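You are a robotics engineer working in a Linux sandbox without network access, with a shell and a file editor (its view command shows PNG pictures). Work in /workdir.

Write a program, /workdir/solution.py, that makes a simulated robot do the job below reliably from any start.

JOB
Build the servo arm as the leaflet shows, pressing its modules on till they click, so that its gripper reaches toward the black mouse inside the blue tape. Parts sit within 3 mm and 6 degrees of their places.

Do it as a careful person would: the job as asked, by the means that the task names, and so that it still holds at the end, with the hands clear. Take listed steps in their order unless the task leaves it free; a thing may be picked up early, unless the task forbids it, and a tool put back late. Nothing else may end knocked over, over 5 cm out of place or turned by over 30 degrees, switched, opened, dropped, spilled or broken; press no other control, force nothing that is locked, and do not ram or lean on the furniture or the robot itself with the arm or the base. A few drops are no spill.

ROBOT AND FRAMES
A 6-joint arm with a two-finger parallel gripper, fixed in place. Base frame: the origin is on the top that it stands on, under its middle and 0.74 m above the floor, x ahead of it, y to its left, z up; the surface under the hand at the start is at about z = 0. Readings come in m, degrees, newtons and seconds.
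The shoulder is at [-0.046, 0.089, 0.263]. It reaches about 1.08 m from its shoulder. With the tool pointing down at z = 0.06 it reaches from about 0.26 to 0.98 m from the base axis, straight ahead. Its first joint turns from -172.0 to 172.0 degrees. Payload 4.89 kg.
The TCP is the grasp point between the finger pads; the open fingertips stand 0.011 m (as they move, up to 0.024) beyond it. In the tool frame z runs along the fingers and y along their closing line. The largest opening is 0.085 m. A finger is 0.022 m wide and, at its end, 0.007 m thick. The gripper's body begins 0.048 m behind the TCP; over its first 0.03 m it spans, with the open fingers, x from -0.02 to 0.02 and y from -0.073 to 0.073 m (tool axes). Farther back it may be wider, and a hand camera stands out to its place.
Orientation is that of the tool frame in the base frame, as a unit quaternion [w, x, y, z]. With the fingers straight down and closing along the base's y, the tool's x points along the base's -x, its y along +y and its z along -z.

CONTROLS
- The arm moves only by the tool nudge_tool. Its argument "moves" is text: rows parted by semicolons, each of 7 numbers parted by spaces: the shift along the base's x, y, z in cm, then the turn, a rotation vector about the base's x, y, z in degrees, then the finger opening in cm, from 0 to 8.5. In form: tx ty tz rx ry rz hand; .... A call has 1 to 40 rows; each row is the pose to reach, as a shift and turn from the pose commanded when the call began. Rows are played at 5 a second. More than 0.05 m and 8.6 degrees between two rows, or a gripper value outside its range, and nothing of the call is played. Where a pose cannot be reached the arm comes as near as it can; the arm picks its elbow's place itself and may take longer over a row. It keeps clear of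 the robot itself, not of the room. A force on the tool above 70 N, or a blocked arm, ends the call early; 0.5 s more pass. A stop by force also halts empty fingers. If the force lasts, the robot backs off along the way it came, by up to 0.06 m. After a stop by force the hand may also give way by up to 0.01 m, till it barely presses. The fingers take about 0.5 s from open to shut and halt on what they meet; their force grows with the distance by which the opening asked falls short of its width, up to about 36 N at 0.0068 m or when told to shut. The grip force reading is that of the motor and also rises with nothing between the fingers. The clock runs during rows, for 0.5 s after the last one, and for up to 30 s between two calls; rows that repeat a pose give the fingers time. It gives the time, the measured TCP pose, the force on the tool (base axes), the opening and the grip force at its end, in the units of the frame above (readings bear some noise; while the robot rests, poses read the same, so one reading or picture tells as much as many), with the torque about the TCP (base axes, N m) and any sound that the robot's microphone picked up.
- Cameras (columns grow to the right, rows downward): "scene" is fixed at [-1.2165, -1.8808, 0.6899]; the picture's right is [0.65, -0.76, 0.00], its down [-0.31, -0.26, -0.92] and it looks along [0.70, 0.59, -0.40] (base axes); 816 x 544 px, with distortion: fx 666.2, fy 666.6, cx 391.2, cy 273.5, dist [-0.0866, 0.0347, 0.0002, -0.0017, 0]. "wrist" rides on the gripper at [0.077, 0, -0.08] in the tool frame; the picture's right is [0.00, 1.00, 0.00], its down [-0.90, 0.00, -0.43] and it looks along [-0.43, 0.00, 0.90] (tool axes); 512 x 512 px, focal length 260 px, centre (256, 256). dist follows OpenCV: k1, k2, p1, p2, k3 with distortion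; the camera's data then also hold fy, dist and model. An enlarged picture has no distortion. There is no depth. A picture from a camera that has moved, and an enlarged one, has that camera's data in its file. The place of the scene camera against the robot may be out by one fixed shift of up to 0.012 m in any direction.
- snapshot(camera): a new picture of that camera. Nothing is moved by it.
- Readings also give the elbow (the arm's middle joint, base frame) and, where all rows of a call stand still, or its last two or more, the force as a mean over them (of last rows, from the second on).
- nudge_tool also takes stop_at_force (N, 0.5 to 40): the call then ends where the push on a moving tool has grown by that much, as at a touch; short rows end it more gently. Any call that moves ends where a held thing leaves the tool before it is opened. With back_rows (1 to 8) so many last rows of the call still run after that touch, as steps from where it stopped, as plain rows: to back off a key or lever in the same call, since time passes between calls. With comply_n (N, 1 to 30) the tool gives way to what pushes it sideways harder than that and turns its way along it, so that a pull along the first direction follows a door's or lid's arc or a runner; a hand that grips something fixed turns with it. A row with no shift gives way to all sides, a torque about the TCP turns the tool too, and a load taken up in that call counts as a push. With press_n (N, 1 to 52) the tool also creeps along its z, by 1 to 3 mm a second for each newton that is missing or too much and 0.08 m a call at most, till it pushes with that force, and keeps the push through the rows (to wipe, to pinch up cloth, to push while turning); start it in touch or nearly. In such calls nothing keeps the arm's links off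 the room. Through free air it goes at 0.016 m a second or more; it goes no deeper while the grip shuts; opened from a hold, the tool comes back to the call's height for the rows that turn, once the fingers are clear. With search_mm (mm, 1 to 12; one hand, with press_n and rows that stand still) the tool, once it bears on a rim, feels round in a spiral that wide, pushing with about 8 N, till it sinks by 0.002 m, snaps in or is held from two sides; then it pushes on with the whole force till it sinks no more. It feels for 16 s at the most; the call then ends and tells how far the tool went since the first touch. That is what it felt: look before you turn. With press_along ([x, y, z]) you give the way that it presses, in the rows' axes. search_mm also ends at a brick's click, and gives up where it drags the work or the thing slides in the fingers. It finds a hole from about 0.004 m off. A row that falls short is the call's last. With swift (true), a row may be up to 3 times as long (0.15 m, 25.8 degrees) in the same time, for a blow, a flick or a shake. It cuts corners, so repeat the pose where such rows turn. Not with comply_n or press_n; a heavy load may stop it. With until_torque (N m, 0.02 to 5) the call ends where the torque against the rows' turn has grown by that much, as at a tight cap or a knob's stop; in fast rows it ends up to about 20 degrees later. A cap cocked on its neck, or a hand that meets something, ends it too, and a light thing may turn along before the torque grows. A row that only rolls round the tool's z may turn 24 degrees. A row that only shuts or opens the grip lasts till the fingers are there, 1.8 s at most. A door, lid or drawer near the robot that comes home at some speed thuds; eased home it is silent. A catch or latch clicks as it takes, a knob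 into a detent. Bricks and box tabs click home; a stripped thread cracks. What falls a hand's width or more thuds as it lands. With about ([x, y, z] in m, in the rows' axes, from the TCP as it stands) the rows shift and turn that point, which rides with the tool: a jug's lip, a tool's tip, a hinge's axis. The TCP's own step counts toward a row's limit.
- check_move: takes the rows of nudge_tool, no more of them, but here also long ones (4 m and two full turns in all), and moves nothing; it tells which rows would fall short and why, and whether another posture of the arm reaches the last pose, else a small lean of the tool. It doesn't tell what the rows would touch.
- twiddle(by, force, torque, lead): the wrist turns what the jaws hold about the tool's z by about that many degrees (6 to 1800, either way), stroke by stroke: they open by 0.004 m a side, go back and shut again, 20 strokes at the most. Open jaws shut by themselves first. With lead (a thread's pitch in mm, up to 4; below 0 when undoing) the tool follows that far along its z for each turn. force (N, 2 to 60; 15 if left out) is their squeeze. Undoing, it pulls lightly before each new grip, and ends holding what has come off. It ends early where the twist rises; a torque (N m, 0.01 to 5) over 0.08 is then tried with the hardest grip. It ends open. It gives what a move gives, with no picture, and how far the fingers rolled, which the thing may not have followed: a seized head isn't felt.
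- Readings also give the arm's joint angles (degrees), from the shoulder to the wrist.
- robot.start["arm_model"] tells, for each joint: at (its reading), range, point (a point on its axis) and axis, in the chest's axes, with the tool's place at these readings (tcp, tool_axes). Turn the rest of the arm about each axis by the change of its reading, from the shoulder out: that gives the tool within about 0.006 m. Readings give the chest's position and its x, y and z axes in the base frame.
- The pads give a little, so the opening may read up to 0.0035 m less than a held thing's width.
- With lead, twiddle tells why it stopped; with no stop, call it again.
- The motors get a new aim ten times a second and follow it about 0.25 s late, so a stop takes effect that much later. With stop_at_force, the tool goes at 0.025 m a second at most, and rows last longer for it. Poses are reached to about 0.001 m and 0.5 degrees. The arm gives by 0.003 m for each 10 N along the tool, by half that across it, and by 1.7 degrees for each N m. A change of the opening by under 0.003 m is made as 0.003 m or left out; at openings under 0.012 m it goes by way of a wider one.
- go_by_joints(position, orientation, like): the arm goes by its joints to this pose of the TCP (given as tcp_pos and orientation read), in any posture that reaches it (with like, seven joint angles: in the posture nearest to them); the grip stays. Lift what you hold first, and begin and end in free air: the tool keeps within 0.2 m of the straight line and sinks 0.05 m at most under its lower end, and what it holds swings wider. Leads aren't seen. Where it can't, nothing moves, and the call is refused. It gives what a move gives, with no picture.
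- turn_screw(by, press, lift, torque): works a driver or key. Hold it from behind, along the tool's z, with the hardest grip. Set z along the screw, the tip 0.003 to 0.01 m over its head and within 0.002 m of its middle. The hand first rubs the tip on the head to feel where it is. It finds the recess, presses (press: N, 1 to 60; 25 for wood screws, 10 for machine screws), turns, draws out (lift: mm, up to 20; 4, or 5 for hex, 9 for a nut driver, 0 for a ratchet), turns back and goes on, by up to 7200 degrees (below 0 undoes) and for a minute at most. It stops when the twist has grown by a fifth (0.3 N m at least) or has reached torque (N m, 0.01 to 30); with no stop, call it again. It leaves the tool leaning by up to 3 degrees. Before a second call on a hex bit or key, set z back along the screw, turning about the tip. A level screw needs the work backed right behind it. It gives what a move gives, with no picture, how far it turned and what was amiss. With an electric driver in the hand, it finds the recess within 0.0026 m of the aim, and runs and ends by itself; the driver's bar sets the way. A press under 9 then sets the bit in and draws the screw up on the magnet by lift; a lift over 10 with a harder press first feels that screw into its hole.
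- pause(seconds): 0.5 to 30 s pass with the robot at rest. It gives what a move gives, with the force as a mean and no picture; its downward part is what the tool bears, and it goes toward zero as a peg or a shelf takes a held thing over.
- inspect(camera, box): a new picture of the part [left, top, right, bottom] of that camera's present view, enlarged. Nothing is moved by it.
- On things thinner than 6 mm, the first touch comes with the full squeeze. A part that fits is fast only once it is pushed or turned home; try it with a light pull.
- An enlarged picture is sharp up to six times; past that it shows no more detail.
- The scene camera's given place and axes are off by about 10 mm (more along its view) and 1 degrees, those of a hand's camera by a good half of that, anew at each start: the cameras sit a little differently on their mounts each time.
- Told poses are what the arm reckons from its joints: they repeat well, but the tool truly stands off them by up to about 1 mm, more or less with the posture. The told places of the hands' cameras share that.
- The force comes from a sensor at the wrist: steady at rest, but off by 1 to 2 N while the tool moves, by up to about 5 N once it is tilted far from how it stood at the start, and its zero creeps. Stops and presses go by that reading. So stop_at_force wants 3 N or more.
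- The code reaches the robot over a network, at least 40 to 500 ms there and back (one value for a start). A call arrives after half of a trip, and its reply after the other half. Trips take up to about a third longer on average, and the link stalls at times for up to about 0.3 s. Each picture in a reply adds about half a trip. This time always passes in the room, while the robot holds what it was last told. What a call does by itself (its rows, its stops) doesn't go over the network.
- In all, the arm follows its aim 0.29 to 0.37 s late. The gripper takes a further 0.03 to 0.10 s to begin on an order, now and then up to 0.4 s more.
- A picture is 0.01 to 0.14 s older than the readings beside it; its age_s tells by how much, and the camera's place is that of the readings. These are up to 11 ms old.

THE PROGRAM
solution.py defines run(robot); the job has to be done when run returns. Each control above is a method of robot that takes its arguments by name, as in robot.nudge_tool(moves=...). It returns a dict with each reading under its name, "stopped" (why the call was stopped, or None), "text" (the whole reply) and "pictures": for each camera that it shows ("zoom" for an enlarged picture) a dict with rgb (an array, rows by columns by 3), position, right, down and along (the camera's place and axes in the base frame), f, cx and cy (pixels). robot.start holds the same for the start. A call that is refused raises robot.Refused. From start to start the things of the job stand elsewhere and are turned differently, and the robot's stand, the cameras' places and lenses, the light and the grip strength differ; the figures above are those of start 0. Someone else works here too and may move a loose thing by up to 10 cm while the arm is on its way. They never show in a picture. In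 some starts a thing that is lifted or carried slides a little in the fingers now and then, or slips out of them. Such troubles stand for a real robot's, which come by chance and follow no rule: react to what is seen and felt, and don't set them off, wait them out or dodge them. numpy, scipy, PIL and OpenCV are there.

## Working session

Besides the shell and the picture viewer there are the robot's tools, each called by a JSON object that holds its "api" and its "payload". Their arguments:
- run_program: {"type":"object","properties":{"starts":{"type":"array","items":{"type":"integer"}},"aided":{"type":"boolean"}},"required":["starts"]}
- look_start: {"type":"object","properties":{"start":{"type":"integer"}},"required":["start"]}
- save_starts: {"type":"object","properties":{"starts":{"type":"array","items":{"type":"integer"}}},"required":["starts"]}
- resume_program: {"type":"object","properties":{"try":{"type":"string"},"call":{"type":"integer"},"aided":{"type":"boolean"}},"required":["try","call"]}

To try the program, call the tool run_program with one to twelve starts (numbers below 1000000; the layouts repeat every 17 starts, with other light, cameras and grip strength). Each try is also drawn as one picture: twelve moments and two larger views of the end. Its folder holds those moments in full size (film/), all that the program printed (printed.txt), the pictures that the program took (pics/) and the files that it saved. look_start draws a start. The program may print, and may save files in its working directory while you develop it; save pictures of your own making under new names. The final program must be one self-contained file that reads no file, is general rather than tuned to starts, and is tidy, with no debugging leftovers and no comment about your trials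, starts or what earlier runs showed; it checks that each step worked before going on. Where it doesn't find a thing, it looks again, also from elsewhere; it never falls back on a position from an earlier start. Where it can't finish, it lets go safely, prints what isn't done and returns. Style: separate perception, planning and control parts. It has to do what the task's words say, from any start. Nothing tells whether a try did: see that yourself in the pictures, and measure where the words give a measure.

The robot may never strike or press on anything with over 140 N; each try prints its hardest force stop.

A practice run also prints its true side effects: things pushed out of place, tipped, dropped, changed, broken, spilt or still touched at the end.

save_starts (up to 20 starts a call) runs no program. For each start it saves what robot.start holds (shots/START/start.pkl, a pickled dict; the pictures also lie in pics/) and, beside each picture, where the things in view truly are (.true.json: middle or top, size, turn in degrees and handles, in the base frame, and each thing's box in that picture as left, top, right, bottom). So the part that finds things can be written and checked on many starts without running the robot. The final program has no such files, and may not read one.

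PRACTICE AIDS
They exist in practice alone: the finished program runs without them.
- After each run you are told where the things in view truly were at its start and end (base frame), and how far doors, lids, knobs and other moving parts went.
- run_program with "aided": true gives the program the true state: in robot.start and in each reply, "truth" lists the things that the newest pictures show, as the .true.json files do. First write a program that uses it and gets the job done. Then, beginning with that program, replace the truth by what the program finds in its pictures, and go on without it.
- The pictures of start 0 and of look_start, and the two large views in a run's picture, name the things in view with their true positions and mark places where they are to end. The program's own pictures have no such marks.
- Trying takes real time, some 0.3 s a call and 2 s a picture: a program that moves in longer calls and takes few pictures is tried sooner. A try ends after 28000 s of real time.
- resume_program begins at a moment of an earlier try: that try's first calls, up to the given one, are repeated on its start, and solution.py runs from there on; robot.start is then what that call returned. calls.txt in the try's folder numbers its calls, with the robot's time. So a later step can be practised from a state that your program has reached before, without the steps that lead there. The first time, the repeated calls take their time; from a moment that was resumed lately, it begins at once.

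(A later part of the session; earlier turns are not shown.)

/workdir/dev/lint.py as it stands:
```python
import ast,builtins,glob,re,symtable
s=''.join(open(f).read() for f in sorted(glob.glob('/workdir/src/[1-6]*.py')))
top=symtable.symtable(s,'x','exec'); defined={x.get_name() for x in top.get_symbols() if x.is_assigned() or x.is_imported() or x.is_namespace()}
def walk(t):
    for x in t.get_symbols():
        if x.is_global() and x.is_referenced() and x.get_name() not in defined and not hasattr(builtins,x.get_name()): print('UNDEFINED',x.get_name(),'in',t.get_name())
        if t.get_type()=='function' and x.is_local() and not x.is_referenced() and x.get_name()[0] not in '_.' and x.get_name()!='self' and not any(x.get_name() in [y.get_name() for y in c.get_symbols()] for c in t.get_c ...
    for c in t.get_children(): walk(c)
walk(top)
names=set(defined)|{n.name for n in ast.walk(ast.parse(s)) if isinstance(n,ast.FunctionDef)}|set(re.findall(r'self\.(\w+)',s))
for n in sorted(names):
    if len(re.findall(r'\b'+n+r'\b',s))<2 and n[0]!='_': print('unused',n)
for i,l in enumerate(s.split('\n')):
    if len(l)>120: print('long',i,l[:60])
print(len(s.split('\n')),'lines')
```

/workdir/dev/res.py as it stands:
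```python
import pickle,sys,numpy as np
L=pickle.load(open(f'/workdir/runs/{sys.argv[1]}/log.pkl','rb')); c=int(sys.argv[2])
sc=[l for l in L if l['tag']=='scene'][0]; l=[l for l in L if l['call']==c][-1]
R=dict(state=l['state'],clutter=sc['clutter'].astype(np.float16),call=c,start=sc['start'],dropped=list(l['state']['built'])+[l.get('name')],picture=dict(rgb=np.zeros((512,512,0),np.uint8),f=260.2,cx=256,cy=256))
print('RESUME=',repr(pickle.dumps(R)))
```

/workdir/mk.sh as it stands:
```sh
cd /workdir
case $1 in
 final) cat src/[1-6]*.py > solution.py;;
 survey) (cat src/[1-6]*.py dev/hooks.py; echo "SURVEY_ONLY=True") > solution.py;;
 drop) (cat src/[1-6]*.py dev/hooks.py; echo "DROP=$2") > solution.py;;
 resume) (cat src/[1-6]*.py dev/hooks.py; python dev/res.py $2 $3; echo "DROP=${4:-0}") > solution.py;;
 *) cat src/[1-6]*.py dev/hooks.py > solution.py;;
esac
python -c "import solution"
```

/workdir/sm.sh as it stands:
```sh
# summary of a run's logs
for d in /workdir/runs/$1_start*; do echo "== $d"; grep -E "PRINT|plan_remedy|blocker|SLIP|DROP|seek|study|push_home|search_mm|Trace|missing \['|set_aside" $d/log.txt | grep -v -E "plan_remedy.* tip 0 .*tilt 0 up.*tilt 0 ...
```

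```bash
cd /workdir && cat src/50_control.py src/60_job.py
```

```text
# ======================================================================================
# Control
# ======================================================================================

GIVE = 0.37                 # mm by which the arm yields to each newton along the tool
MOST_TRIES = 12             # for each part


class Trouble(Exception):
    """A step did not go as planned."""


class Arm:
    """Moves the tool and takes pictures."""

    def __init__(self, robot):
        self.robot = robot
        self.lens = Lens()
        self.opening = FULL_OPENING         # as last asked for
        self.camera_offsets = []
        self.sounds = []
        self.note(robot.start)
        self.aim = self.tool

    def note(self, reply):
        w, x, y, z = reply['orientation']
        self.tool = pose(np.array(reply['tcp_pos']) * 1000, Rotation.from_quat([x, y, z, w]).as_matrix())
        self.width = reply['width'] * 1000
        self.roll = reply['joint angles'][-1]
        self.force = np.array(reply['ft_force'])
        self.torque = np.array(reply['ft_torque'])
        return reply

    def call(self, control, **arguments):
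        """Uses one of the robot's controls and listens for sounds."""
        try:
            reply = control(**arguments)
        except self.robot.Refused as refusal:
            raise Trouble(f'the robot refused: {refusal}') from refusal
        for line in reply.get('text', '').splitlines():
            if line.startswith('heard'):
                self.sounds += re.findall('[a-z]+', line)[1:]
        return reply

    def clicked(self):
        return 'snap' in self.sounds or 'click' in self.sounds

    def rows(self, tools):
        """Poses as the text of rows."""
        rows, spin = [], np.zeros(3)
        for tool in tools:
            short = turn_of(tool[:3, :3] @ self.aim[:3, :3].T)
            spin = min((short, short - 360 * unit(short)), key=lambda way: np.linalg.norm(way - spin))
            rows.append(np.r_[(tool[:3, 3] - self.aim[:3, 3]) / 10, spin, self.opening / 10])
        return '; '.join(' '.join(f'{value:.3f}' for value in row) for row in rows)

    def can_follow(self, tools):
        """Asks the robot whether it could go through the poses."""
        some = tools[::-1][::len(tools) // 40 + 1][::-1]
        return 'fall short' not in self.call(self.robot.check_move, moves=self.rows(some))['text']

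    def play(self, tools, opening=None, **options):
        """Plays poses as rows, in one call."""
        self.opening = self.opening if opening is None else float(np.clip(opening, 0, FULL_OPENING))
        reply = self.note(self.call(self.robot.nudge_tool, moves=self.rows(tools), **options))
        if 'press_n' in options:
            self.aim = self.tool @ pose((0, 0, -GIVE * self.force @ self.tool[:3, 2]))
        elif reply['stopped'] or difference(tools[-1], self.tool)[0] > 2:
            self.aim = shifted(self.tool, -GIVE * self.force * (np.linalg.norm(self.force) > 4))
        else:
            self.aim = blend(tools[-1], self.tool, 0.5)
        if 'left the tool' in (reply['stopped'] or ''):
            raise Trouble('the part slipped out of the fingers')
        return reply

    def follow(self, tools, opening=None, speed=1.0):
        """Goes through the poses, starting and ending gently."""
        rows = pace([self.aim] + list(tools), speed)
        rows += [rows[-1]] * 2
        for first in range(0, len(rows), 40):
            reply = self.play(rows[first:first + 40], opening)
            if reply['stopped']:
                raise Trouble(f"the arm stopped on its way: {reply['stopped']}")
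        if difference(rows[-1], self.tool)[0] > 2:
            self.play(straight(self.aim, rows[-1])[:38] + [rows[-1]] * 2)
        if difference(rows[-1], self.tool)[0] > 5:
            raise Trouble('the arm fell short of its aim')

    def move(self, tool, opening=None, speed=1.0):
        self.follow(straight(self.aim, tool), opening, speed)

    def feel(self, tool, force, spacing=5.0):
        """Goes straight to a pose unless the tool meets something; tells whether it did."""
        rows = straight(self.aim, tool, spacing)
        return bool(self.play(rows[:39] + [rows[:39][-1]], stop_at_force=force)['stopped'])

    def ease(self):
        """Takes the push off the tool."""
        for _ in range(3):
            if -self.force @ self.tool[:3, 2] < 3:
                break
            self.play([self.tool] * 3)

    def fingers(self, opening, rows=3):
        return self.play([self.aim] * rows, opening)

    def view(self, points=None, pad=1.25, window=None):
        """A picture; enlarged on the given points or window, if any."""
        if points is not None:
            whole = self.robot.start['pictures']['wrist']
            pixels = View(whole, self.tool, self.width, self.lens).pixels(points)
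            side = whole['rgb'].shape[0]
            low, high = np.clip(pixels.min(0), 0, side), np.clip(pixels.max(0), 0, side)
            size = int(np.clip((high - low).max() * pad, side / 5, side - 2))
            left, top = np.clip((low + high - size) / 2, 0, side - size)
            window = (left, top, left + size, top + size)
        if window is None:
            picture = self.call(self.robot.snapshot, camera='wrist')['pictures']['wrist']
        else:
            picture = self.call(self.robot.inspect, camera='wrist', box=[int(v) for v in window])['pictures']['zoom']
        axes = Rotation.from_matrix(np.c_[picture['right'], picture['down'], picture['along']]).as_matrix()
        told = pose(np.array(picture['position']) * 1000, axes) @ inverse(TOLD_MOUNT)
        self.camera_offsets.append(told[:3, 3] - self.tool[:3, 3])
        told = shifted(told, -np.mean(self.camera_offsets, axis=0))
        return View(picture, blend(self.tool, told, 0.5), self.width, self.lens)


def blend(first, second, share):
    step = turn_of(second[:3, :3] @ first[:3, :3].T)
    return pose(first[:3, 3] + share * (second - first)[:3, 3], turn(step * share) @ first[:3, :3])


def pace(tools, speed):
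    """Rows along a path, within the limits of a row and slower at both ends."""
    efforts = [max(shift / 44, spin / 8) / speed for shift, spin in map(difference, tools, tools[1:])]
    marks = np.r_[0, np.cumsum(efforts)] + np.arange(len(tools)) * 1e-9
    count = int(np.ceil(marks[-1] + 1.2))
    steps = np.minimum(np.minimum(np.arange(1, count + 1), np.arange(count, 0, -1)) * 0.4, 1)
    while steps.sum() < marks[-1]:
        steps = np.insert(steps, len(steps) // 2, 1.0)
    places = np.interp(np.cumsum(steps) / steps.sum() * marks[-1], marks, np.arange(len(tools)))
    return [blend(tools[min(int(at), len(tools) - 2)], tools[min(int(at), len(tools) - 2) + 1],
                  at - min(int(at), len(tools) - 2)) for at in places]


class Scout:
    """Moves the hand about, and keeps the scene up to date from what its camera sees."""

    AHEAD = (120, 0, 392, 272)      # the part of the picture that looks along the fingers

    def __init__(self, robot):
        self.arm = Arm(robot)
        self.kinematics = Kinematics(robot.start)
        self.scene = Scene(table=LEAFLET.high[2])
        self.load = None

    def space(self, without=None):
        return Space(self.kinematics, self.scene, without)

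    def go(self, tool, opening=None, then=()):
        """Travels to a pose, if there is a free way to it and the arm can go on to the poses after it."""
        arm = self.arm
        if not self.kinematics.reaches(arm.aim):
            arm.move(self.kinematics.eased(arm.aim, arm.roll), speed=0.5)
        cruise = 0 if self.load else self.scene.table + 175
        ways = routes(self.space(), arm.aim, tool, max(opening or 0, arm.width), self.load, cruise)
        for way in itertools.islice(ways, 3):
            if arm.can_follow(way + list(then)):
                arm.follow(way, opening)
                return True
        return False

    def face(self, spot, distance, yaw=0, lean=(0, 0), unhidden=False):
        """Brings the camera over a spot, with the hand empty and open; tells whether it could."""
        tools = viewpoints(self.space(), self.arm.lens, spot, distance, yaw, lean, unhidden)
        return any(self.go(tool, FULL_OPENING) for tool in itertools.islice(tools, 6))

    def look_round(self, spot, distance, radius, leans, unhidden=False):
        """Enlarged views of the table round a spot, one for each wished lean."""
        ring = np.add(spot, [radius * heading(angle) for angle in range(0, 360, 30)])
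        yaw = -100 if apply(inverse(self.scene.board), spot)[1] > 0 else 100
        return [self.arm.view(ring, 1.1) for lean in leans if self.face(spot, distance, yaw, lean, unhidden)]

    def find_board(self):
        """Finds the board, and with it the camera's true place on the hand."""
        arm, kinematics = self.arm, self.kinematics
        start = kinematics.coordinates(arm.aim)
        arm.move(kinematics.tool_at([start[0], max(start[1], 465), max(start[2], 380), *start[3:]]), FULL_OPENING)
        for bearing in (0, 35, -35, 70, -70):
            if not self.go(kinematics.tool_at([bearing, 465, 420, 0, 0, bearing])):
                continue
            view = arm.view()
            arm.lens.table = table_colour([view])
            board = find_board(view, kinematics.shoulder * (1, 1, 0) + 600 * heading(bearing))
            if board is None:
                continue
            wishes = ((0, (0, 0)), (0, (20, 0)), (70, (0, 20)), (130, (10, 0)), (-70, (-10, -20)), (-150, (0, 0)))
            views = [arm.view(apply(board, BOARD.points))
                     for yaw, lean in wishes if self.face(board[:3, 3], 440, yaw, lean)]
            if len(views) >= 4:
                rough = guess_mount(arm.lens, views, [fit_board(board, view).place for view in views])
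                found = calibrate(arm.lens, views, rough)
                if np.nanmedian(found.support) > 0.6:
                    self.scene.board = pose(found.place[:3, 3], yaw=yaw_of(found.place))
                    return
            arm.lens.mount = TOLD_MOUNT.copy()
        raise Trouble('the base board was not found')

    def sweep(self, columns, rows, distance):
        """A wide and an enlarged view from over each of some points in the board's frame."""
        views = []
        for number, x in enumerate(columns):
            for y in rows[::1 if number % 2 else -1]:
                spot = apply(self.scene.board, (x, y, 0))
                if self.kinematics.serves(spot) and self.face(spot, distance, -100 if y > 0 else 100):
                    views += [self.arm.view(), self.arm.view(window=self.AHEAD)]
        return views

    def survey(self):
        """Finds the parts and all else that stands round the board."""
        scene = self.scene
        kinds = {name: (part.shape, part.period) for name, part in PARTS.items()} | {'stand': (STAND, 180)}
        views = self.sweep((-400, -200, 0, 200, 400), (-200, 0, 200), 470)
        self.arm.lens.table = table_colour(views[1::2])
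        leaflets = [(LEAFLET, place) for place in find_leaflets(views, scene.board)]
        found = {}
        for rows in ((), (-100, 100), (-290, 0, 230)):
            views += self.sweep((-500, -300, -100, 100, 300, 440), rows, 430)
            relief = Relief(Grid.about(scene.board, (660, 440), 4.0), views)
            known = [(BOARD, scene.board)] + leaflets + [(kinds[name][0], place) for name, place in found.items()]
            spots = [spot for spot in relief.spots(known) if self.kinematics.serves(spot)]
            found |= recognise({name: kind for name, kind in kinds.items() if name not in found}, spots, views, known)
            if found.keys() >= PARTS.keys():
                break
        scene.table = scene.board[2, 3]
        scene.loose = {name: found[name] for name in PARTS if name in found}
        scene.fixtures = leaflets + [(STAND, place) for name, place in found.items() if name not in PARTS]
        scene.clutter = relief.clutter(scene.things())
        scene.enclose()

    def find_again(self, name):
        """Looks for a part that is not where it was thought to be, first close by and then all over the table."""
        part, scene = PARTS[name], self.scene
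        regions = [(apply(scene.board, (x, 0, 0)), 330, 480) for x in (-280, 280)]
        if name in scene.loose:
            spot = np.r_[foot(part.shape, scene.loose[name])[:2], scene.table]
            regions = [(spot, 150, 340), (spot, 300, 480)] + regions
        for middle, reach, distance in regions:
            views = self.look_round(middle, distance, reach + 20, ((20, 0), (0, 20), (0, -20)))
            others = scene.around(middle, 1.5 * reach, name)
            for merit, place in seek(part, views, scene.floors(middle, reach), others) if views else ():
                if not self.kinematics.serves(foot(part.shape, place)):
                    continue
                if merit < 0.8 or foot(part.shape, place)[2] > scene.table + 5 or part.shape.words:
                    merit, place = self.look_closely(name, place)
                if merit > LEAST_MERIT + 0.05:
                    return scene.note(name, place)
        raise Trouble(f'the {name} was not found')

    def look_closely(self, name, guess):
        """Looks from several sides at what may be a part: (merit, pose)."""
        part, scene = PARTS[name], self.scene
        spot = apply(guess, part.shape.middle)
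        views = self.look_round(spot, 270, part.shape.radius + 35, ((0, 0), (30, 0), (-10, 30), (-10, -30)), True)
        if len(views) < 2:
            return 0.0, guess
        return study(part, guess, views, scene.levels(spot), scene.around(spot, 150, name))

    def find_board_again(self):
        scene = self.scene
        views = self.look_round(scene.board[:3, 3], 520, 260, ((20, 0), (0, 20), (0, -20)))
        found = refit_board(scene.assembly(), scene.board, views) if views else None
        if found is None or not np.nanmedian(found.support) > 0.5:
            raise Trouble('the base board was not found')
        scene.board = found.place

    def check(self, name, least=LEAST_MERIT):
        """Looks at a loose part from where the hand is; tells whether it is about where it should be."""
        part, place = PARTS[name], self.scene.loose[name]
        view = self.arm.view(apply(place, part.shape.corners), 1.7)
        merit, seen = examine(part, place, [view], self.scene.around(place[:3, 3], 120, name))
        if merit > least:
            self.scene.loose[name] = seen
        return merit > least


class Builder(Scout):
    """Takes the parts and builds them in."""

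    def __init__(self, robot):
        super().__init__(robot)
        self.taken_at = None        # the tool's pose when it shut on the load
        self.in_hand = None         # how the load looked when its hold was last known
        self.unsure = set()         # the things that have to be looked for
        self.shaken = False         # whether something fell since the parts that lie free on the board were checked
< truncated lines 298-323 >
...loose[name] @ inverse(expected) @ pick.tool)
                    return goal
            else:
                self.find_again(name)
                confirmed = coincide(PARTS[name].shape, expected, scene.loose[name], 4)
        raise Trouble(f'the {name} could not be approached')

    def grip(self, pick, tool):
        """Goes down on a part, shuts the fingers, and lifts it."""
        arm, load = self.arm, replace(pick.load)
        place = tool @ load.hold
        arm.move(tool @ pose((0, 0, -35)))
        self.unsure.add(load.name)
        if arm.feel(tool, 7):
            self.scene.barred.append(tool)
            raise Trouble(f'the fingers met something at the {load.name}')
        arm.fingers(0, 4)
        if not (-load.width / 2 if pick.rough else -4.5) < arm.width - load.width < 2.5:
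            arm.fingers(pick.opening)
            self.scene.barred.append(tool)
            raise Trouble(f'the fingers did not close on the {load.name}')
        load.hold = load.hold.copy()
        load.hold[[0, 2], 3] = (inverse(arm.tool) @ place)[[0, 2], 3]
        self.in_hand = fit_hold(load.shape, load.hold, arm.view(apply(place, load.shape.corners), 1.4),
                                self.scene.around(place[:3, 3], 80, load.name))
        self.load, self.taken_at = load, tool
        del self.scene.loose[load.name]
        self.unsure.discard(load.name)
        arm.move(shifted(arm.aim, (0, 0, 2 if pick.rough else 26)))

    def bring(self, place, height):
        """Carries the load to some height over a pose, and gives a view of it there."""
        arm, load = self.arm, self.load
        end = place @ inverse(load.hold)
        if not self.go(shifted(end, (0, 0, height)), then=[end]):
            self.scene.barred.append(end)
            raise Trouble(f'there is no way to carry the {load.name}')
        if not self.holding():
            raise Trouble(f'the {load.name} slipped out')
        view = arm.view(np.r_[apply(arm.tool @ load.hold, load.shape.corners), apply(place, load.shape.corners)], 1.4)
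        slide = slide_in_hand(load.shape, self.in_hand, view, self.scene.around(place[:3, 3], 150))
        if slide is None:
            raise Trouble(f'the {load.name} has moved far in the fingers')
        load.hold, self.in_hand.place = slide @ load.hold, slide @ self.in_hand.place
        return view

    def let_go(self):
        """Opens the fingers, draws the hand back, and gives the pose in which the load was left."""
        arm, load = self.arm, self.load
        arm.ease()
        place = arm.tool @ load.hold
        arm.fingers(min(load.width + 9, FULL_OPENING))
        self.load, self.scene.loose[load.name] = None, place
        arm.move(arm.aim @ pose((0, 0, -HOVER)))
        return place

    def put_down(self, place, final):
        """Lets the load go on the table in one pose, from which it is to come to rest in another."""
        name = self.load.name
        self.bring(place, 26)
        self.arm.feel(shifted(place @ inverse(self.load.hold), (0, 0, -4)), 4, 2.0)
        self.let_go()
        self.scene.loose[name] = final
        if not (is_near(place, final, 1, 1) and self.check(name, 0.7)):
            self.unsure.add(name)

    def aim_at(self, name, seat):
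        """Brings the load over its seat: (the seat as it is found, the tool's pose that puts the load home)."""
        scene, load, part = self.scene, self.load, PARTS[name]
        for height in sorted({0, part.mate[2]}, reverse=True):
            view = self.bring(scene.board @ scene.true_seat(name, seat), height + part.travel + 35)
        held = view.tool @ load.hold
        if part.round_piece and part.round_piece[0] == Z and not part.keyed_unseen:
            load.hold = spun(load.hold, part.mate, fit_spin(load.shape, held, view, []))
        if part.parent:
            under, place = PARTS[part.parent], scene.board @ scene.built[part.parent]
            others = [thing for thing in scene.around(place[:3, 3], 150) if thing[0] is not under.shape]
            twist = fit_spin(under.shape, place, view, others + [(load.shape, held)])
            if abs(twist) > PLAY:
                scene.built[part.parent] = spun(scene.built[part.parent], under.mate, twist)
        seat = scene.true_seat(name, seat)
        found = fit_mate(scene.assembly(), scene.board, apply(seat, part.mate), view, [(load.shape, held)])
        if found.support[0] < 0.4 or difference(found.place, scene.board)[0] > 2.5:
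            self.unsure.add('board')
            raise Trouble('the board is not where it was')
        return seat, (found.place if found.support[0] > 0.6 else scene.board) @ seat @ inverse(load.hold)

    def insert(self, part, end):
        """Lowers the load till it has slid on to its seat; tells whether it has."""
        arm = self.arm

        def sunk():
            return arm.tool[2, 3] - end[2, 3] < max(part.travel - 4, 4)

        if not is_near(arm.aim, shifted(end, (0, 0, arm.aim[2, 3] - end[2, 3])), 1, 1):
            arm.move(shifted(end, (0, 0, part.travel + 35)), speed=0.5)
        if arm.feel(shifted(end, (0, 0, part.travel + 6)), 6):
            return False
        unloaded = arm.force
        arm.feel(shifted(end, (0, 0, -2 if part.clicks else -4)), 5, 1.5)
        if part.keyed_unseen and not sunk():
            self.feel_for_key(sunk, unloaded)
        if not sunk():
            arm.play([arm.aim] * 5, press_n=10)
        if not sunk():
            arm.play([arm.aim] * 5, press_n=10, search_mm=3)
        return sunk() or arm.clicked()

    def feel_for_key(self, sunk, unloaded):
        """Turns the load under a light push till its socket drops on to the peg, which a dip on the way points to."""
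        arm = self.arm
        step, push, lowest_yet = np.copysign(7, arm.roll), 7, np.inf

        def spin(angle):
            slack = 0.1 * (arm.force - unloaded) * (1, 1, 0)
            arm.play([pose(arm.aim[:3, 3] + slack * share, turn((0, 0, angle * share)) @ arm.aim[:3, :3])
                      for share in (0.2, 0.4, 0.6, 0.8, 1, 1, 1)], press_n=push)

        for _ in range(22):
            spin(step)
            if arm.torque[2] * np.sign(step) < -0.15:
                spin(-2 * np.sign(step))
            if sunk():
                return
            if arm.tool[2, 3] > lowest_yet + 0.4:
                step, push, lowest_yet = np.copysign(4, -step), 10, np.inf
            lowest_yet = min(lowest_yet, arm.tool[2, 3])

    def press(self, end, forces):
        """Presses harder and harder till there is a click, or the tool has sunk too far."""
        arm = self.arm
        for force in forces:
            if not arm.clicked() and arm.tool[2, 3] > end[2, 3] - 3.5:
                arm.play([arm.aim] * 5, press_n=force)
        arm.ease()

    def push_home(self, name):
        """Presses on top of a part with the shut fingertips."""
        arm = self.arm
        end = plan_push(self.space(name), name, self.scene.loose[name])
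        if end is not None and self.go(shifted(end, (0, 0, 30)), 0, [end]):
            arm.feel(shifted(end, (0, 0, -2)), 5, 1.5)
            self.press(end, (15, 22, 28, 34))
            arm.move(shifted(end, (0, 0, HOVER)), FULL_OPENING)

    def seat(self, name, planned):
        """Puts the load in its place, presses it home and checks it."""
        arm, scene, part = self.arm, self.scene, PARTS[name]
        for _ in range(3):
            seat, end = self.aim_at(name, planned)
            arm.sounds.clear()
            if self.insert(part, end):
                break
            arm.ease()
            arm.move(shifted(arm.aim, (0, 0, part.travel + 25)), speed=0.5)
        else:
            raise Trouble(f'the {name} does not go on')
        if part.clicks:
            self.press(end, (12, 18, 22, 26))
        self.let_go()
        scene.loose[name] = scene.board @ seat
        if part.clicks and not arm.clicked():
            self.push_home(name)
        if not (part.clicks and arm.clicked()):
            if not self.check(name):
                self.unsure.add(name)
            if part.clicks or name in self.unsure or not is_near(scene.board @ seat, scene.loose[name], 2.2, 4):
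                raise Trouble(f'the {name} is not home')
        del scene.loose[name]
        scene.built[name] = seat

    def remedy(self, name):
        """Moves a part to where it is easier to take; tells whether that could be done."""
        goal = self.take(name, lambda: plan_remedy(self.kinematics, self.scene, name))
        if goal is not None:
            self.put_down(*goal)
            self.locate()
        return goal is not None

    def drag(self, name):
        """Drags a part that cannot be lifted; tells whether that could be done."""
        shift = self.take(name, lambda: plan_drag(self.space(name), name, self.scene.loose[name]))
        if shift is not None:
            self.arm.feel(shifted(self.arm.aim, shift), 12)
            self.let_go()
            self.unsure.add(name)
            self.locate()
        return shift is not None

    def clear_away(self, name):
        """Moves a part from where it lies; first a neighbour, if that keeps the hand from it."""
        scene = self.scene
        if self.remedy(name):
            return
        other = blocker(self.kinematics, scene, name)
        if other in scene.built:
            scene.loose[other] = scene.board @ scene.built.pop(other)
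        if not (other and self.remedy(other) and self.remedy(name)) and not self.drag(name):
            scene.barred.clear()
            self.unsure.add(name)
            raise Trouble(f'the hand finds no room at the {name}')

    def look_ahead(self, name):
        """Before a tall part goes on, moves the later parts that it would put out of reach."""
        if PARTS[name].seat[2] + PARTS[name].shape.high[2] > 130:
            for later in [other for other in self.scene.loose if other != name]:
                space = Space(self.kinematics, self.scene.before(later), later)
                if not easy_to_seat(space, later, self.scene.loose[later]) and \
                        easy_to_seat(self.space(later), later, self.scene.loose[later]) or \
                        plan_seating(space, later, self.scene.loose[later]) is None:
                    self.remedy(later)

    def review(self):
        """Looks whether the parts that do not click are still in their places; those that are not count as loose."""
        scene = self.scene
        for name in scene.lying_free():
            part, place = PARTS[name], scene.board @ scene.built[name]
            views = self.look_round(place[:3, 3], 300, part.shape.radius + 30, ((0, 0), (20, 20)), True)
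            seat = scene.built.pop(name)
            merit, seen = examine(part, place, views, scene.around(place[:3, 3], 150))
            if not views or merit > LEAST_MERIT and is_near(place, seen, 2.4, 4.5):
                scene.built[name] = seat
            else:
                scene.loose[name] = seen if merit > LEAST_MERIT else place
                self.find_again(name)
                if is_near(place, scene.loose[name], 2.4, 4.5):
                    scene.built[name] = seat
                    del scene.loose[name]
        self.shaken = False

    def recover(self):
        """Gets the hand empty and clear after some trouble."""
        arm, scene, load = self.arm, self.scene, self.load
        arm.play([arm.aim] * 2)
        if self.holding():
            arm.ease()
            arm.move(shifted(arm.aim, (0, 0, 20)), speed=0.5)
            return self.set_aside()
        if load is not None:
            place = arm.tool @ load.hold
            scene.loose[load.name] = shifted(place, (0, 0, scene.table - foot(load.shape, place)[2]))
            scene.barred.append(self.taken_at)
            self.unsure.add(load.name)
            self.load, self.shaken = None, True
        back = arm.aim @ pose((0, 0, -40))
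        if self.kinematics.reaches(back):
            arm.move(back, speed=0.5)

    def set_aside(self):
        """Lays the load down on a free spot, as it is turned now, by touch alone."""
        arm, load, space = self.arm, self.load, self.space()
        place = arm.tool @ load.hold
        under = foot(load.shape, place)
        for spot in free_spots(space, load.shape, under):
            end = shifted(arm.tool, spot - under)
            roomy = space.room(shifted(end, (0, 0, 8)), load.width + 12, load) > 6
            if roomy and self.go(shifted(end, (0, 0, 35)), then=[end]):
                arm.feel(shifted(end, (0, 0, -10)), 4, 2.0)
                self.let_go()
                self.unsure.add(load.name)
                return
        raise Trouble(f'there is no room to lay the {load.name} down')

    def advance(self, name):
        """Builds a part in, or does the next thing that this needs."""
        scene = self.scene
        if name not in scene.loose:
            self.find_again(name)
        for other in scene.in_the_way(name):
            self.clear_away(other)
        if self.next_part() == name:
            self.look_ahead(name)
            seat = self.take(name, lambda: plan_seating(self.space(name), name, scene.loose[name]))
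            if seat is None:
                self.clear_away(name)
            else:
                self.seat(name, seat)

    def next_part(self):
        return next((name for name in PARTS if name not in self.scene.built), None)

    def build(self):
        """Builds all parts in, in their order, and tries again after trouble."""
        tries, troubled = collections.Counter(), False
        while tries[self.next_part()] < MOST_TRIES:
            tries[self.next_part()] += 1
            try:
                if troubled:
                    self.recover()
                    troubled = False
                self.locate()
                if self.shaken or self.next_part() is None:
                    self.review()
                if self.next_part() is None:
                    return
                self.advance(self.next_part())
            except Trouble as trouble:
                print(f'Trying again: {trouble}.')
                troubled = True

    def withdraw(self):
        """Ends with the hand empty and well above everything."""
        for _ in range(3):
            try:
                if self.load is not None:
                    self.recover()
                if self.scene.board is not None:
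                    self.face(self.scene.board[:3, 3], 520)
                return
            except Trouble as trouble:
                print(f'While withdrawing: {trouble}.')


def run(robot):
    builder = Builder(robot)
    try:
        builder.find_board()
        builder.survey()
        builder.build()
    except Trouble as trouble:
        print(f'Stopped: {trouble}.')
    builder.withdraw()
    left = [name for name in PARTS if name not in builder.scene.built]
    print('Not built in: ' + ', '.join(left) if left else 'The servo arm is built.')
```

```bash
cd /workdir && sed -n 146,185p src/60_job.py; cat dev/hooks.py
```

```text
    def __init__(self, robot):
        super().__init__(robot)
        self.taken_at = None        # the tool's pose when it shut on the load
        self.in_hand = None         # how the load looked when its hold was last known
        self.unsure = set()         # the things that have to be looked for
        self.shaken = False         # whether something fell since the parts that lie free on the board were checked

    def holding(self):
        return self.load is not None and self.arm.width > 0.5 * self.load.width and self.arm.opening == 0

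    def locate(self):
        """Looks for all things whose place is not sure."""
        if 'board' in self.unsure:
            self.find_board_again()
            self.unsure.discard('board')
        for name in [name for name in PARTS if name in self.unsure]:
            self.find_again(name)
            self.unsure.discard(name)

    def take(self, name, planner):
        """Picks a part up as a planner says, and gives what it planned for it; None if there is no plan."""
        scene, confirmed = self.scene, False
        for _ in range(8):
            plan, expected = planner(), scene.loose[name]
            if plan is None:
                return None
            pick, goal = plan
            if not self.go(pick.hover, pick.opening, [pick.tool]):
                scene.barred.append(pick.tool)
            elif self.check(name) or confirmed:
                if is_near(expected, scene.loose[name], 3, 4):
                    self.grip(pick, scene.loose[name] @ inverse(expected) @ pick.tool)
                    return goal
            else:
                self.find_again(name)
                confirmed = coincide(PARTS[name].shape, expected, scene.loose[name], 4)
        raise Trouble(f'the {name} could not be approached')

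    def grip(self, pick, tool):


import pickle as _pickle, sys as _sys, traceback as _tb, time as _time, random as _random
np.set_printoptions(suppress=True,precision=2,linewidth=200)
_NAMES={'arm battery':'battery','black mouse':'mouse','servo controller':'controller','red stop button':'stop button','blue elbow servo':'elbow servo','forearm tube':'forearm','small gripper':'gripper','white camera':'camera'}
_LOG=[]; _TR={}; _S={'calls':0,'b':None,'t':0,'stop':None}; _TXT=[]; _DROPPED=set()
def _state(b):
    s=b.scene
    return dict(table=s.table,board=s.board,wall=s.wall,ground=s.ground,loose=dict(s.loose),built=dict(s.built),fix=[('L' if a is LEAFLET else 'S',p) for a,p in s.fixtures],mount=b.arm.lens.mount,colour=b.arm.lens.table,barred=list(s.barred),unsure=set(b.unsure),
                load=None if b.load is None else (b.load.name,b.load.width,b.load.hold),in_hand=None if getattr(b,'in_hand',None) is None else (b.in_hand.place.copy(),b.in_hand.support))
def _say(*a): _TXT.append(' '.join([f"[{_S['calls']} {_S['t']:.0f}s]"]+[str(x) for x in a]))
_print=print
def print(*a):
    _say('PRINT',*a)
    if not str(a[0]).startswith('Trying'): _print(*a)
_view=Arm.view
def _v(self,*a,**k):
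    v=_view(self,*a,**k); f=_sys._getframe(1)
    _LOG.append(dict(tag=f.f_code.co_name,up=f.f_back.f_code.co_name,name=f.f_locals.get('name') or getattr(f.f_locals.get('load'),'name',None) or f.f_back.f_locals.get('name'),jpg=cv2.imencode('.jpg',v.rgb,[1,97,cv2.IMWRITE_JPEG_SAMPLING_FACTOR,cv2.IMWRITE_JPEG_SAMPLING_FACTOR_444])[1],f=v.focal,c=v.centre+0.5,tool=v.tool,w=v.opening,call=_S['calls'],state=_state(_S['b']),truth=dict(_TR),fresh=_S.get('fresh')))
    return v
Arm.view=_v
def _wrapf(name,fmt):
    f=globals()[name]
    def g(*a,**k):
        t=_time.process_time(); r=f(*a,**k); m=fmt(a,r)
        if m: _say('  ',name,m,'(%.1fs)'%(_time.process_time()-t))
        return r
    globals()[name]=g
def _pn(part): return [n for n,p in PARTS.items() if p is part or p.shape is part][0]
def _d(a,b): return f'{(b-a)[:3,3]} {turn_of(b[:3,:3]@a[:3,:3].T)}'
def _tilt(p): return np.degrees(np.arccos(np.clip(p[2,2],-1,1)))
def _at(n,p): return f'{apply(p,PARTS[n].shape.middle).round(0)} tilt {_tilt(p):.0f} up {p[2,:3]}'
def _true(n): return f"TRUE {(np.array(_TR[n]['centre'])*1000).round(0)} tilt {_TR[n].get('tilt')}"+('' if n in _S.get('fresh',[]) else ' (stale)') if n in _TR else ''
_wrapf('examine',lambda a,r:f'{_pn(a[0])} {r[0]:.2f} {_d(a[1],r[1])}')
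_wrapf('seek',lambda a,r:f'{_pn(a[0])} '+'; '.join(f'{m:.2f} {_at(_pn(a[0]),p)}' for m,p in r)+' '+_true(_pn(a[0])))
_wrapf('study',lambda a,r:f'{_pn(a[0])} {r[0]:.2f} {_at(_pn(a[0]),r[1])} {len(a[2])} views '+_true(_pn(a[0])))
_wrapf('slide_in_hand',lambda a,r:'None' if r is None else '' if np.allclose(r,np.eye(4)) else f'{apply(r,apply(a[1].place,a[0].middle))-apply(a[1].place,a[0].middle)} {turn_of(r)}')
_wrapf('refit_board',lambda a,r:f'{r.support} {_d(a[1],r.place)}')
_wrapf('fit_mate',lambda a,r:f'{r.support} {_d(a[1],r.place)}')
_wrapf('fit_spin',lambda a,r:f'{_pn(a[0])} {r:.1f}' if abs(r)>0.9 or r==0 else '')
_wrapf('plan_drag',lambda a,r:f'{a[1]} '+('None' if r is None else f'w {r[0].load.width:.0f} lean {180-_tilt(r[0].tool):.0f} {r[1]}'))
_wrapf('blocker',lambda a,r:f'{a[2]} {r}')
_wrapf('calibrate',lambda a,r:f'{r.support} {r.place[:3,3]} {turn_of(r.place)} mount {a[0].mount[:3,3]}')
_wrapf('recognise',lambda a,r:f'{len(a[1])} spots, missing {[n for n in a[0] if n not in r]}')
_wrapf('plan_remedy',lambda a,r:f'{a[2]} '+('None' if r is None else f'w {r[0].load.width:.0f} lean {180-_tilt(r[0].tool):.0f}/{180-_tilt(r[1][0]@inverse(r[0].load.hold)):.0f} tip {angle_between(r[1][0][2,:3],r[1][1][2,:3]):.0f} room {r[0].room:.1f} from {_at(a[2],a[1].loose[a[2]])} to {_at(a[2],r[1][1])}'))
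def _wrapm(cls,name):
    f=getattr(cls,name)
    def g(self,*a,**k):
        _say(name,*[x for x in a if isinstance(x,str)])
        if name=='advance': _LOG.append(dict(tag='advance',name=a[0],state=_state(self),call=_S['calls'],truth=dict(_TR)))
        return f(self,*a,**k)
    setattr(cls,name,g)
for _n in ('advance','find_again','recover','set_aside','push_home','put_down','withdraw','review'): _wrapm(Builder,_n)
_sv=Builder.survey
def _survey(self):
    _sv(self); _LOG.append(dict(tag='scene',state=_state(self),clutter=self.scene.clutter,truth=dict(_TR),call=_S['calls'],start={k:v for k,v in self.arm.robot.start.items() if k!='pictures'})); _say('surveyed',len(self.scene.clutter))
    if globals().get('SURVEY_ONLY'): raise SystemExit
Builder.survey=_survey
_init=Builder.__init__
def _i(self,robot): _S['b']=self; _init(self,robot)
Builder.__init__=_i
_play=Arm.play
def _p(self,tools,opening=None,**k):
    b=_S['b']; f=_sys._getframe(1)
    if globals().get('DROP') and b.load and b.load.name not in _DROPPED and f.f_code.co_name=='follow' and f.f_back.f_code.co_name=='go':
        _DROPPED.add(b.load.name)
        if _RND.random()<DROP:
            i=_RND.randrange(1,len(tools)); tools=tools[:i+2]
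            self.opening=0; rows=self.rows(tools).split('; '); w=min(8.5,b.load.width/10+1.5)
            rows=[r if j<i-1 else r.rsplit(' ',1)[0]+f' {w:.2f}' for j,r in enumerate(rows+[rows[-1]]*2)][-40:]
            self.note(self.robot.nudge_tool(moves='; '.join(rows))); self.aim=self.tool; self.opening=w*10
            _say('DROP',b.load.name,'at',self.tool[:3,3]); raise Trouble('test drop')
    try: r=_play(self,tools,opening,**k)
    except Trouble: _say('SLIP',b.load and b.load.name,self.tool[:3,3]); raise
    if opening==0 and f.f_code.co_name=='fingers' and 'load' in f.f_back.f_locals and abs(self.width-f.f_back.f_locals['load'].width)>1.5: _say('      width',round(self.width,1),round(f.f_back.f_locals['load'].width,1))
    while f and 'end' not in f.f_locals: f=f.f_back
    extra=[l for l in r['text'].split('\n') if not any(l.startswith(x) for x in ('mean f','time_s','tcp_pos','orient','ft_','width','grip_f','joint','elbow','chest'))]
    if not k and not r['stopped'] and difference(tools[-1],self.tool)[0]>3 and len(tools)<40: _say('      SHORT',_d(tools[-1],self.tool),'F',self.force)
    if extra or 'press_n' in k or (k and f): _say('     ',k,'h %.1f'%(self.tool[2,3]-f.f_locals['end'][2,3]) if f else '',(self.tool-f.f_locals['end'])[:2,3] if f else self.tool[:3,3],'F',self.force,'Tz',self.torque[2],'w %.1f'%self.width,[e.split(';')[0].replace('the force on the tool changed by as much as was asked','touch')[:150] for e in extra])
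    return r
Arm.play=_p
_run=run
def run(robot):
    global _RND; _RND=_random.Random(str(robot.start['tcp_pos'])+str(robot.start['pictures']['wrist']['rgb'].sum()))
    def wrap_(name):
        f=getattr(robot,name)
        def g(**k):
            r=f(**k); _S['calls']+=1; _S['t']=r.get('time_s',_S['t'])
            if name in ('snapshot','inspect'):
                _S['fresh']=[]
                for o in r.get('truth',[]) or []:
                    n=_NAMES.get(o['name'],o['name']); b=_S['b']; _S['fresh'].append(n)
                    if n in _TR and (n in PARTS or 'board' in n or 'stand' in n) and _S.get('last')!=n and np.linalg.norm(np.subtract(o['centre'],_TR[n]['centre']))>0.0025 and not (b.load and b.load.name==n): _say('   TRUTH moved',n,_TR[n]['centre'],'->',o['centre'],o['yaw'],o.get('tilt'))
                    _TR[n]=o
                if _S['b'].load: _S['last']=_S['b'].load.name
            return r
        setattr(robot,name,g)
    for n in ('nudge_tool','snapshot','inspect','check_move','pause'): wrap_(n)
    try:
        if globals().get('RESUME'):
            R=_pickle.loads(RESUME); robot.start.setdefault('pictures',{}); robot.start['pictures']['wrist']=robot.snapshot(camera='wrist')['pictures']['wrist'] if 0 else R['picture']
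            b=Builder(robot); st=R['state']; b.arm.lens.mount=st['mount']; b.arm.lens.table=st['colour']; _S['calls']=R['call']; _DROPPED.update(R['dropped']); b.kinematics=Kinematics(R['start'])
            b.scene=Scene(st['table'],st['board'],st['wall'],st['ground'],dict(st['loose']),dict(st['built']),[(LEAFLET if k=='L' else STAND,p) for k,p in st['fix']],R['clutter']); b.unsure=set(st['unsure']); b.arm.opening=b.arm.width
            _LOG.append(dict(tag='scene',state=_state(b),clutter=b.scene.clutter,truth={},call=R['call'],start=R['start']))
            b.build(); b.withdraw(); print('left',[n for n in PARTS if n not in b.scene.built])
        else: _run(robot)
    except SystemExit: pass
    except Exception: print(_tb.format_exc())
    finally:
        _say('end cpu',round(_time.process_time())); _pickle.dump(_LOG,open('log.pkl','wb')); open('log.txt','w').write('\n'.join(_TXT)+'\n')
        _print('drops',sum('DROP' in t for t in _TXT),'slips',sum('SLIP' in t for t in _TXT),'other retries',sum('Trying' in t and 'test drop' not in t and 'slipped' not in t for t in _TXT))
```

```bash
cd /workdir && sh mk.sh drop 0.5 && python dev/lint.py | tail -20
```

```text
unused local point in around
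unused local distance in around
unused local seated in in_the_way
unused local face in pad_places
unused local up in closing_lines
unused local axis in closing_lines
unused local diameter in closing_lines
unused local cost in grips
unused local tool in grips
unused local floor in best_release
unused local speed in pace
unused local distance in look_round
unused local radius in look_round
unused local unhidden in look_round
unused local ring in look_round
unused local yaw in look_round
unused local angle in spin
unused local slack in spin
unused run
2579 lines
```

{"api": "run_program", "payload": {"starts": [23,25,28], "aided": true}}

```text
start 23: the program ran to its end; ended at 1828 s after 986 calls; force stops 0; side effects: none; picture: runs/026_start23/film.png
truly, at the start (base frame, m): arm battery middle [0.381, -0.338, 0.013], turned -105.0 degrees; black mouse middle [0.543, -0.425, 0.016], turned -167.0 degrees; servo controller middle [0.312, -0.11, 0.012], turned 140.0 degrees; red stop button middle [0.647, -0.057, 0.013], turned -117.0 degrees; base servo middle [0.866, -0.428, 0.024], turned -135.0 degrees; turntable middle [0.867, -0.536, 0.012], turned -59.0 degrees; shoulder servo middle [0.862, -0.641, 0.024], turned -26.0 degrees; upper arm link middle [0.647, -0.579, 0.039], turned -76.0 degrees; blue elbow servo middle [0.978, -0.333, 0.024], turned -172.0 degrees; forearm tube middle [0.734, -0.147, 0.013], turned -53.0 degrees; counterweight middle [0.664, -0.468, 0.008], turned -176.0 degrees; wrist servo middle [0.541, 0.038, 0.033], turned -76.0 degrees; small gripper middle [0.556, -0.095, 0.06], turned -41.0 degrees; white camera middle [0.473, -0.161, 0.013], turned -171.0 degrees; wooden gripper stand middle [0.403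, -0.099, 0.047], turned -45.0 degrees; purple motor driver middle [0.276, 0.0, 0.011], turned -45.0 degrees
truly, at the end (base frame, m): arm battery middle [0.617, -0.303, 0.029], turned -44.0 degrees; black mouse middle [0.619, -0.188, 0.03], turned -45.0 degrees; servo controller middle [0.676, -0.362, 0.029], turned -45.0 degrees; red stop button middle [0.56, -0.247, 0.03], turned -135.0 degrees; base servo middle [0.725, -0.294, 0.04], turned -45.0 degrees; turntable middle [0.732, -0.301, 0.066], turned -45.0 degrees; shoulder servo middle [0.737, -0.306, 0.091], turned -45.0 degrees; upper arm link middle [0.732, -0.301, 0.144], turned -45.0 degrees; blue elbow servo middle [0.737, -0.306, 0.197], turned -45.0 degrees; forearm tube middle [0.704, -0.273, 0.223], turned -45.0 degrees; counterweight middle [0.753, -0.321, 0.234], turned -45.0 degrees; wrist servo middle [0.635, -0.206, 0.215], turned -45.0 degrees; small gripper middle [0.619, -0.188, 0.162], turned -45.0 degrees; white camera middle [0.636, -0.205, 0.251], turned -45.0 degrees; arm base board middle [0.654, -0.273, 0.019], turned -45.0 degrees
The servo arm is built.
drops 11 slips 0 other retries 0

start 25: the program ran to its end; ended at 1423 s after 848 calls; force stops 0; side effects: none; picture: runs/026_start25/film.png
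truly, at the start (base frame, m): arm battery middle [0.225, 0.259, 0.013], turned -160.0 degrees; black mouse middle [0.305, 0.387, 0.016], turned 79.0 degrees; servo controller middle [0.427, 0.057, 0.012], turned 163.0 degrees; red stop button middle [0.49, 0.399, 0.013], turned -53.0 degrees; base servo middle [0.856, 0.021, 0.024], turned 149.0 degrees; turntable middle [0.849, 0.341, 0.012], turned -121.0 degrees; shoulder servo middle [0.795, 0.182, 0.024], turned 127.0 degrees; upper arm link middle [0.597, 0.081, 0.039], turned 61.0 degrees; blue elbow servo middle [1.016, 0.311, 0.024], turned 7.0 degrees; forearm tube middle [0.671, 0.431, 0.013], turned 0.0 degrees; wrist servo middle [0.295, 0.11, 0.033], turned 67.0 degrees; small gripper middle [0.418, 0.178, 0.06], turned 87.0 degrees; green terminal block middle [0.093, 0.38, 0.011], turned 0.0 degrees; green terminal block middle [0.147, 0.355, 0.011], turned 0.0 degrees; yellow fuse middle [0.03, 0.39, 0.012], turned 0.0 degrees; board leaflet middle [-0.045, 0.579, 0.133], turned 0.0 degrees
truly, at the end (base frame, m): arm battery middle [0.601, 0.222, 0.029], turned 0.0 degrees; black mouse middle [0.52, 0.305, 0.03], turned 0.0 degrees; servo controller middle [0.683, 0.222, 0.029], turned 0.0 degrees; red stop button middle [0.52, 0.222, 0.03], turned 1.0 degrees; base servo middle [0.67, 0.305, 0.04], turned 0.0 degrees; turntable middle [0.68, 0.305, 0.066], turned 180.0 degrees; shoulder servo middle [0.688, 0.305, 0.091], turned 0.0 degrees; upper arm link middle [0.68, 0.305, 0.144], turned 0.0 degrees; blue elbow servo middle [0.687, 0.305, 0.197], turned 0.0 degrees; forearm tube middle [0.641, 0.305, 0.223], turned 0.0 degrees; counterweight middle [0.71, 0.305, 0.234], turned 0.0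 degrees; wrist servo middle [0.545, 0.304, 0.215], turned 0.0 degrees; small gripper middle [0.52, 0.305, 0.162], turned 0.0 degrees; white camera middle [0.545, 0.305, 0.251], turned 0.0 degrees; arm base board middle [0.605, 0.27, 0.019], turned 0.0 degrees
The servo arm is built.
drops 7 slips 0 other retries 0

start 28: the program ran to its end; ended at 1441 s after 892 calls; force stops 0; side effects: none; picture: runs/026_start28/film.png
truly, at the start (base frame, m): arm battery middle [0.472, -0.138, 0.013], turned 134.0 degrees; black mouse middle [0.692, -0.19, 0.016], turned 128.0 degrees; servo controller middle [0.4, -0.367, 0.012], turned -164.0 degrees; red stop button middle [0.498, -0.021, 0.013], turned -105.0 degrees; base servo middle [0.584, -0.628, 0.024], turned 116.0 degrees; turntable middle [0.92, -0.562, 0.012], turned 50.0 degrees; shoulder servo middle [0.863, -0.668, 0.024], turned -36.0 degrees; upper arm link middle [0.529, -0.426, 0.039], turned 23.0 degrees; blue elbow servo middle [1.027, -0.373, 0.024], turned 12.0 degrees; forearm tube middle [0.798, -0.308, 0.013], turned -47.0 degrees; counterweight middle [0.72, -0.567, 0.008], turned -59.0 degrees; wrist servo middle [0.546, -0.078, 0.033], turned 85.0 degrees; small gripper middle [0.339, -0.086, 0.06], turned -60.0 degrees; white camera middle [0.505, -0.201, 0.013], turned 151.0 degrees; green terminal block middle [0.39, 0.041, 0.011], turned -45.0 degrees; wooden gripper stand middle [0.403, -0.17, 0.047], turned -45.0 degrees
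truly, at the end (base frame, m): arm battery middle [0.617, -0.373, 0.029], turned -45.0 degrees; black mouse middle [0.619, -0.258, 0.03], turned -45.0 degrees; servo controller middle [0.675, -0.432, 0.029], turned -45.0 degrees; red stop button middle [0.56, -0.317, 0.03], turned 43.0 degrees; base servo middle [0.725, -0.364, 0.04], turned -45.0 degrees; turntable middle [0.732, -0.371, 0.066], turned 135.0 degrees; shoulder servo middle [0.737, -0.376, 0.091], turned -45.0 degrees; upper arm link middle [0.732, -0.371, 0.144], turned 135.0 degrees; blue elbow servo middle [0.737, -0.376, 0.197], turned -45.0 degrees; forearm tube middle [0.704, -0.343, 0.223], turned -45.0 degrees; counterweight middle [0.753, -0.392, 0.234], turned -45.0 degrees; wrist servo middle [0.636, -0.276, 0.215], turned -45.0 degrees; small gripper middle [0.619, -0.258, 0.162], turned 135.0 degrees; white camera middle [0.636, -0.275, 0.251], turned -45.0 degrees; arm base board middle [0.654, -0.343, 0.019], turned -45.0 degrees
The servo arm is built.
drops 8 slips 0 other retries 0
```

```bash
cd /workdir && sh sm.sh 026 170 14 | grep -v "test drop" | head -50; tail -qn1 runs/026_start*/log.txt
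```

```text
== /workdir/runs/026_start23
[92 177s] DROP battery at [ 578.5 -315.9   97. ]
[103 194s]    seek battery 1.13 [ 481. -337.   13.] tilt 0 up [0. 0. 1.] TRUE [ 481. -338.   13.] tilt 0 (1.4s)
[115 210s]    study battery 1.17 [ 481. -338.   12.] tilt 0 up [0. 0. 1.] 4 views TRUE [ 481. -338.   13.] tilt 0 (0.9s)
[141 259s] DROP mouse at [ 595.  -306.5   99.2]
[152 273s]    seek mouse 0.72 [ 574. -361.   17.] tilt 0 up [0. 0. 1.]; 0.49 [ 575. -361.   58.] tilt 0 up [-0. -0.  1.] TRUE [ 572. -361.   24.] tilt 10 (2.3s)
[164 291s]    study mouse 0.83 [ 571. -361.   24.] tilt 14 up [-0.19  0.16  0.97] 4 views TRUE [ 572. -361.   24.] tilt 10 (5.4s)
[170 304s]    plan_remedy mouse w 52 lean 12/4 tip 0 room 9.0 from [ 571. -361.   24.] tilt 14 up [-0.19  0.16  0.97] to [ 527. -399.   16.] tilt 0 up [0. 0. 1.] (0.5s)
[211 376s] DROP stop button at [ 560.4 -246.3   88.7]
[222 392s]    seek stop button 0.66 [ 578. -224.   28.] tilt 0 up [-0.  0.  1.] TRUE [ 577. -224.   29.] tilt 6 (1.0s)
[234 408s]    study stop button 0.80 [ 578. -224.   29.] tilt 7 up [-0.01 -0.12  0.99] 4 views TRUE [ 577. -224.   29.] tilt 6 (3.8s)
[246 430s]    plan_remedy stop button w 30 lean 8/14 tip 0 room 5.2 from [ 578. -224.   29.] tilt 7 up [-0.01 -0.12  0.99] to [ 470. -343.   14.] tilt 0 up [0. 0. 1.] (1.
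== /workdir/runs/026_start25
[92 152s] DROP battery at [357.3 288.2  95.8]
[103 166s]    seek battery 1.15 [324. 285.  13.] tilt 0 up [-0.  0.  1.] TRUE [324. 284.  13.] tilt 0 (1.0s)
[115 178s]    study battery 1.12 [325. 285.  13.] tilt 0 up [0. 0. 1.] 4 views TRUE [324. 284.  13.] tilt 0 (1.1s)
[185 294s] DROP controller at [442.5  63.9 134.9]
[196 306s]    seek controller 0.77 [426.  58.  12.] tilt 0 up [-0. -0.  1.] TRUE [426.  58.  12.] tilt 0 (2.5s)
[208 320s]    study controller 0.82 [426.  58.  12.] tilt 0 up [-0.  0.  1.] 4 views TRUE [426.  58.  12.] tilt 0 (8.2s)
[324 515s] DROP elbow servo at [845.1 256.5  58.5]
[335 528s]    seek elbow servo 0.82 [814. 242.  21.] tilt 99 up [ 0.99  0.   -0.16] TRUE [814. 242.  20.] tilt 99 (3.0s)
[357 562s] DROP forearm at [834.  364.9  55.5]
[368 574s]    seek forearm 0.79 [753. 405.  14.] tilt 0 up [0. 0. 1.]; 0.47 [855. 367.  14.] tilt 0 up [-0. -0.  1.]; 0.36 [805. 458.  14.] tilt 180 up [ 0. -0. -1.] TRUE
== /workdir/runs/026_start28
[92 150s] DROP battery at [ 591.1 -310.9   94.3]
[103 164s]    seek battery 1.16 [ 577. -273.   26.] tilt 0 up [0. 0. 1.] TRUE [ 576. -274.   27.] tilt 0 (1.5s)
[115 178s]    study battery 1.16 [ 576. -274.   26.] tilt 0 up [ 0. -0.  1.] 4 views TRUE [ 576. -274.   27.] tilt 0 (1.3s)
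[141 222s] DROP mouse at [ 654.4 -228.6   73.7]
[152 236s]    seek mouse 0.72 [ 673. -213.   30.] tilt 0 up [-0.  0.  1.] TRUE [ 675. -212.   25.] tilt 13 (1.7s)
[164 250s]    study mouse 0.84 [ 675. -212.   25.] tilt 12 up [-0.18  0.11  0.98] 4 views TRUE [ 675. -212.   25.] tilt 13 (6.3s)
[170 266s]    plan_remedy mouse w 52 lean 10/3 tip 0 room 6.3 from [ 675. -212.   25.] tilt 12 up [-0.18  0.11  0.98] to [ 441. -469.   16.] tilt 0 up [0. 0. 1.] (0.5s)
[212 330s] DROP stop button at [ 559.5 -315.5   88.3]
[223 344s]    seek stop button 0.71 [ 540. -386.   15.] tilt 90 up [ 0.29 -0.96  0.  ]; 0.35 [ 530. -368.   57.] tilt 90 up [ 0.29 -0.96  0.  ] TRUE [ 541. -387.   15.] t
[235 356s]    study stop button 0.81 [ 541. -387.   15.] tilt 90 up [ 0.29 -0.96  0.  ] 4 views TRUE [ 541. -387.   15.] tilt 90 (3.5s)
[247 375s]    plan_remedy stop button w 26 lean 0/0 tip 0 room 7.5 from [ 541. -387.   15.] tilt 90 up [ 0.29 -0.96  0.  ] to [ 441. -469.   15.] tilt 90 up [ 0.29 -0.96 
[986 1828s] end cpu 236
[848 1422s] end cpu 271
[892 1441s] end cpu 195
```

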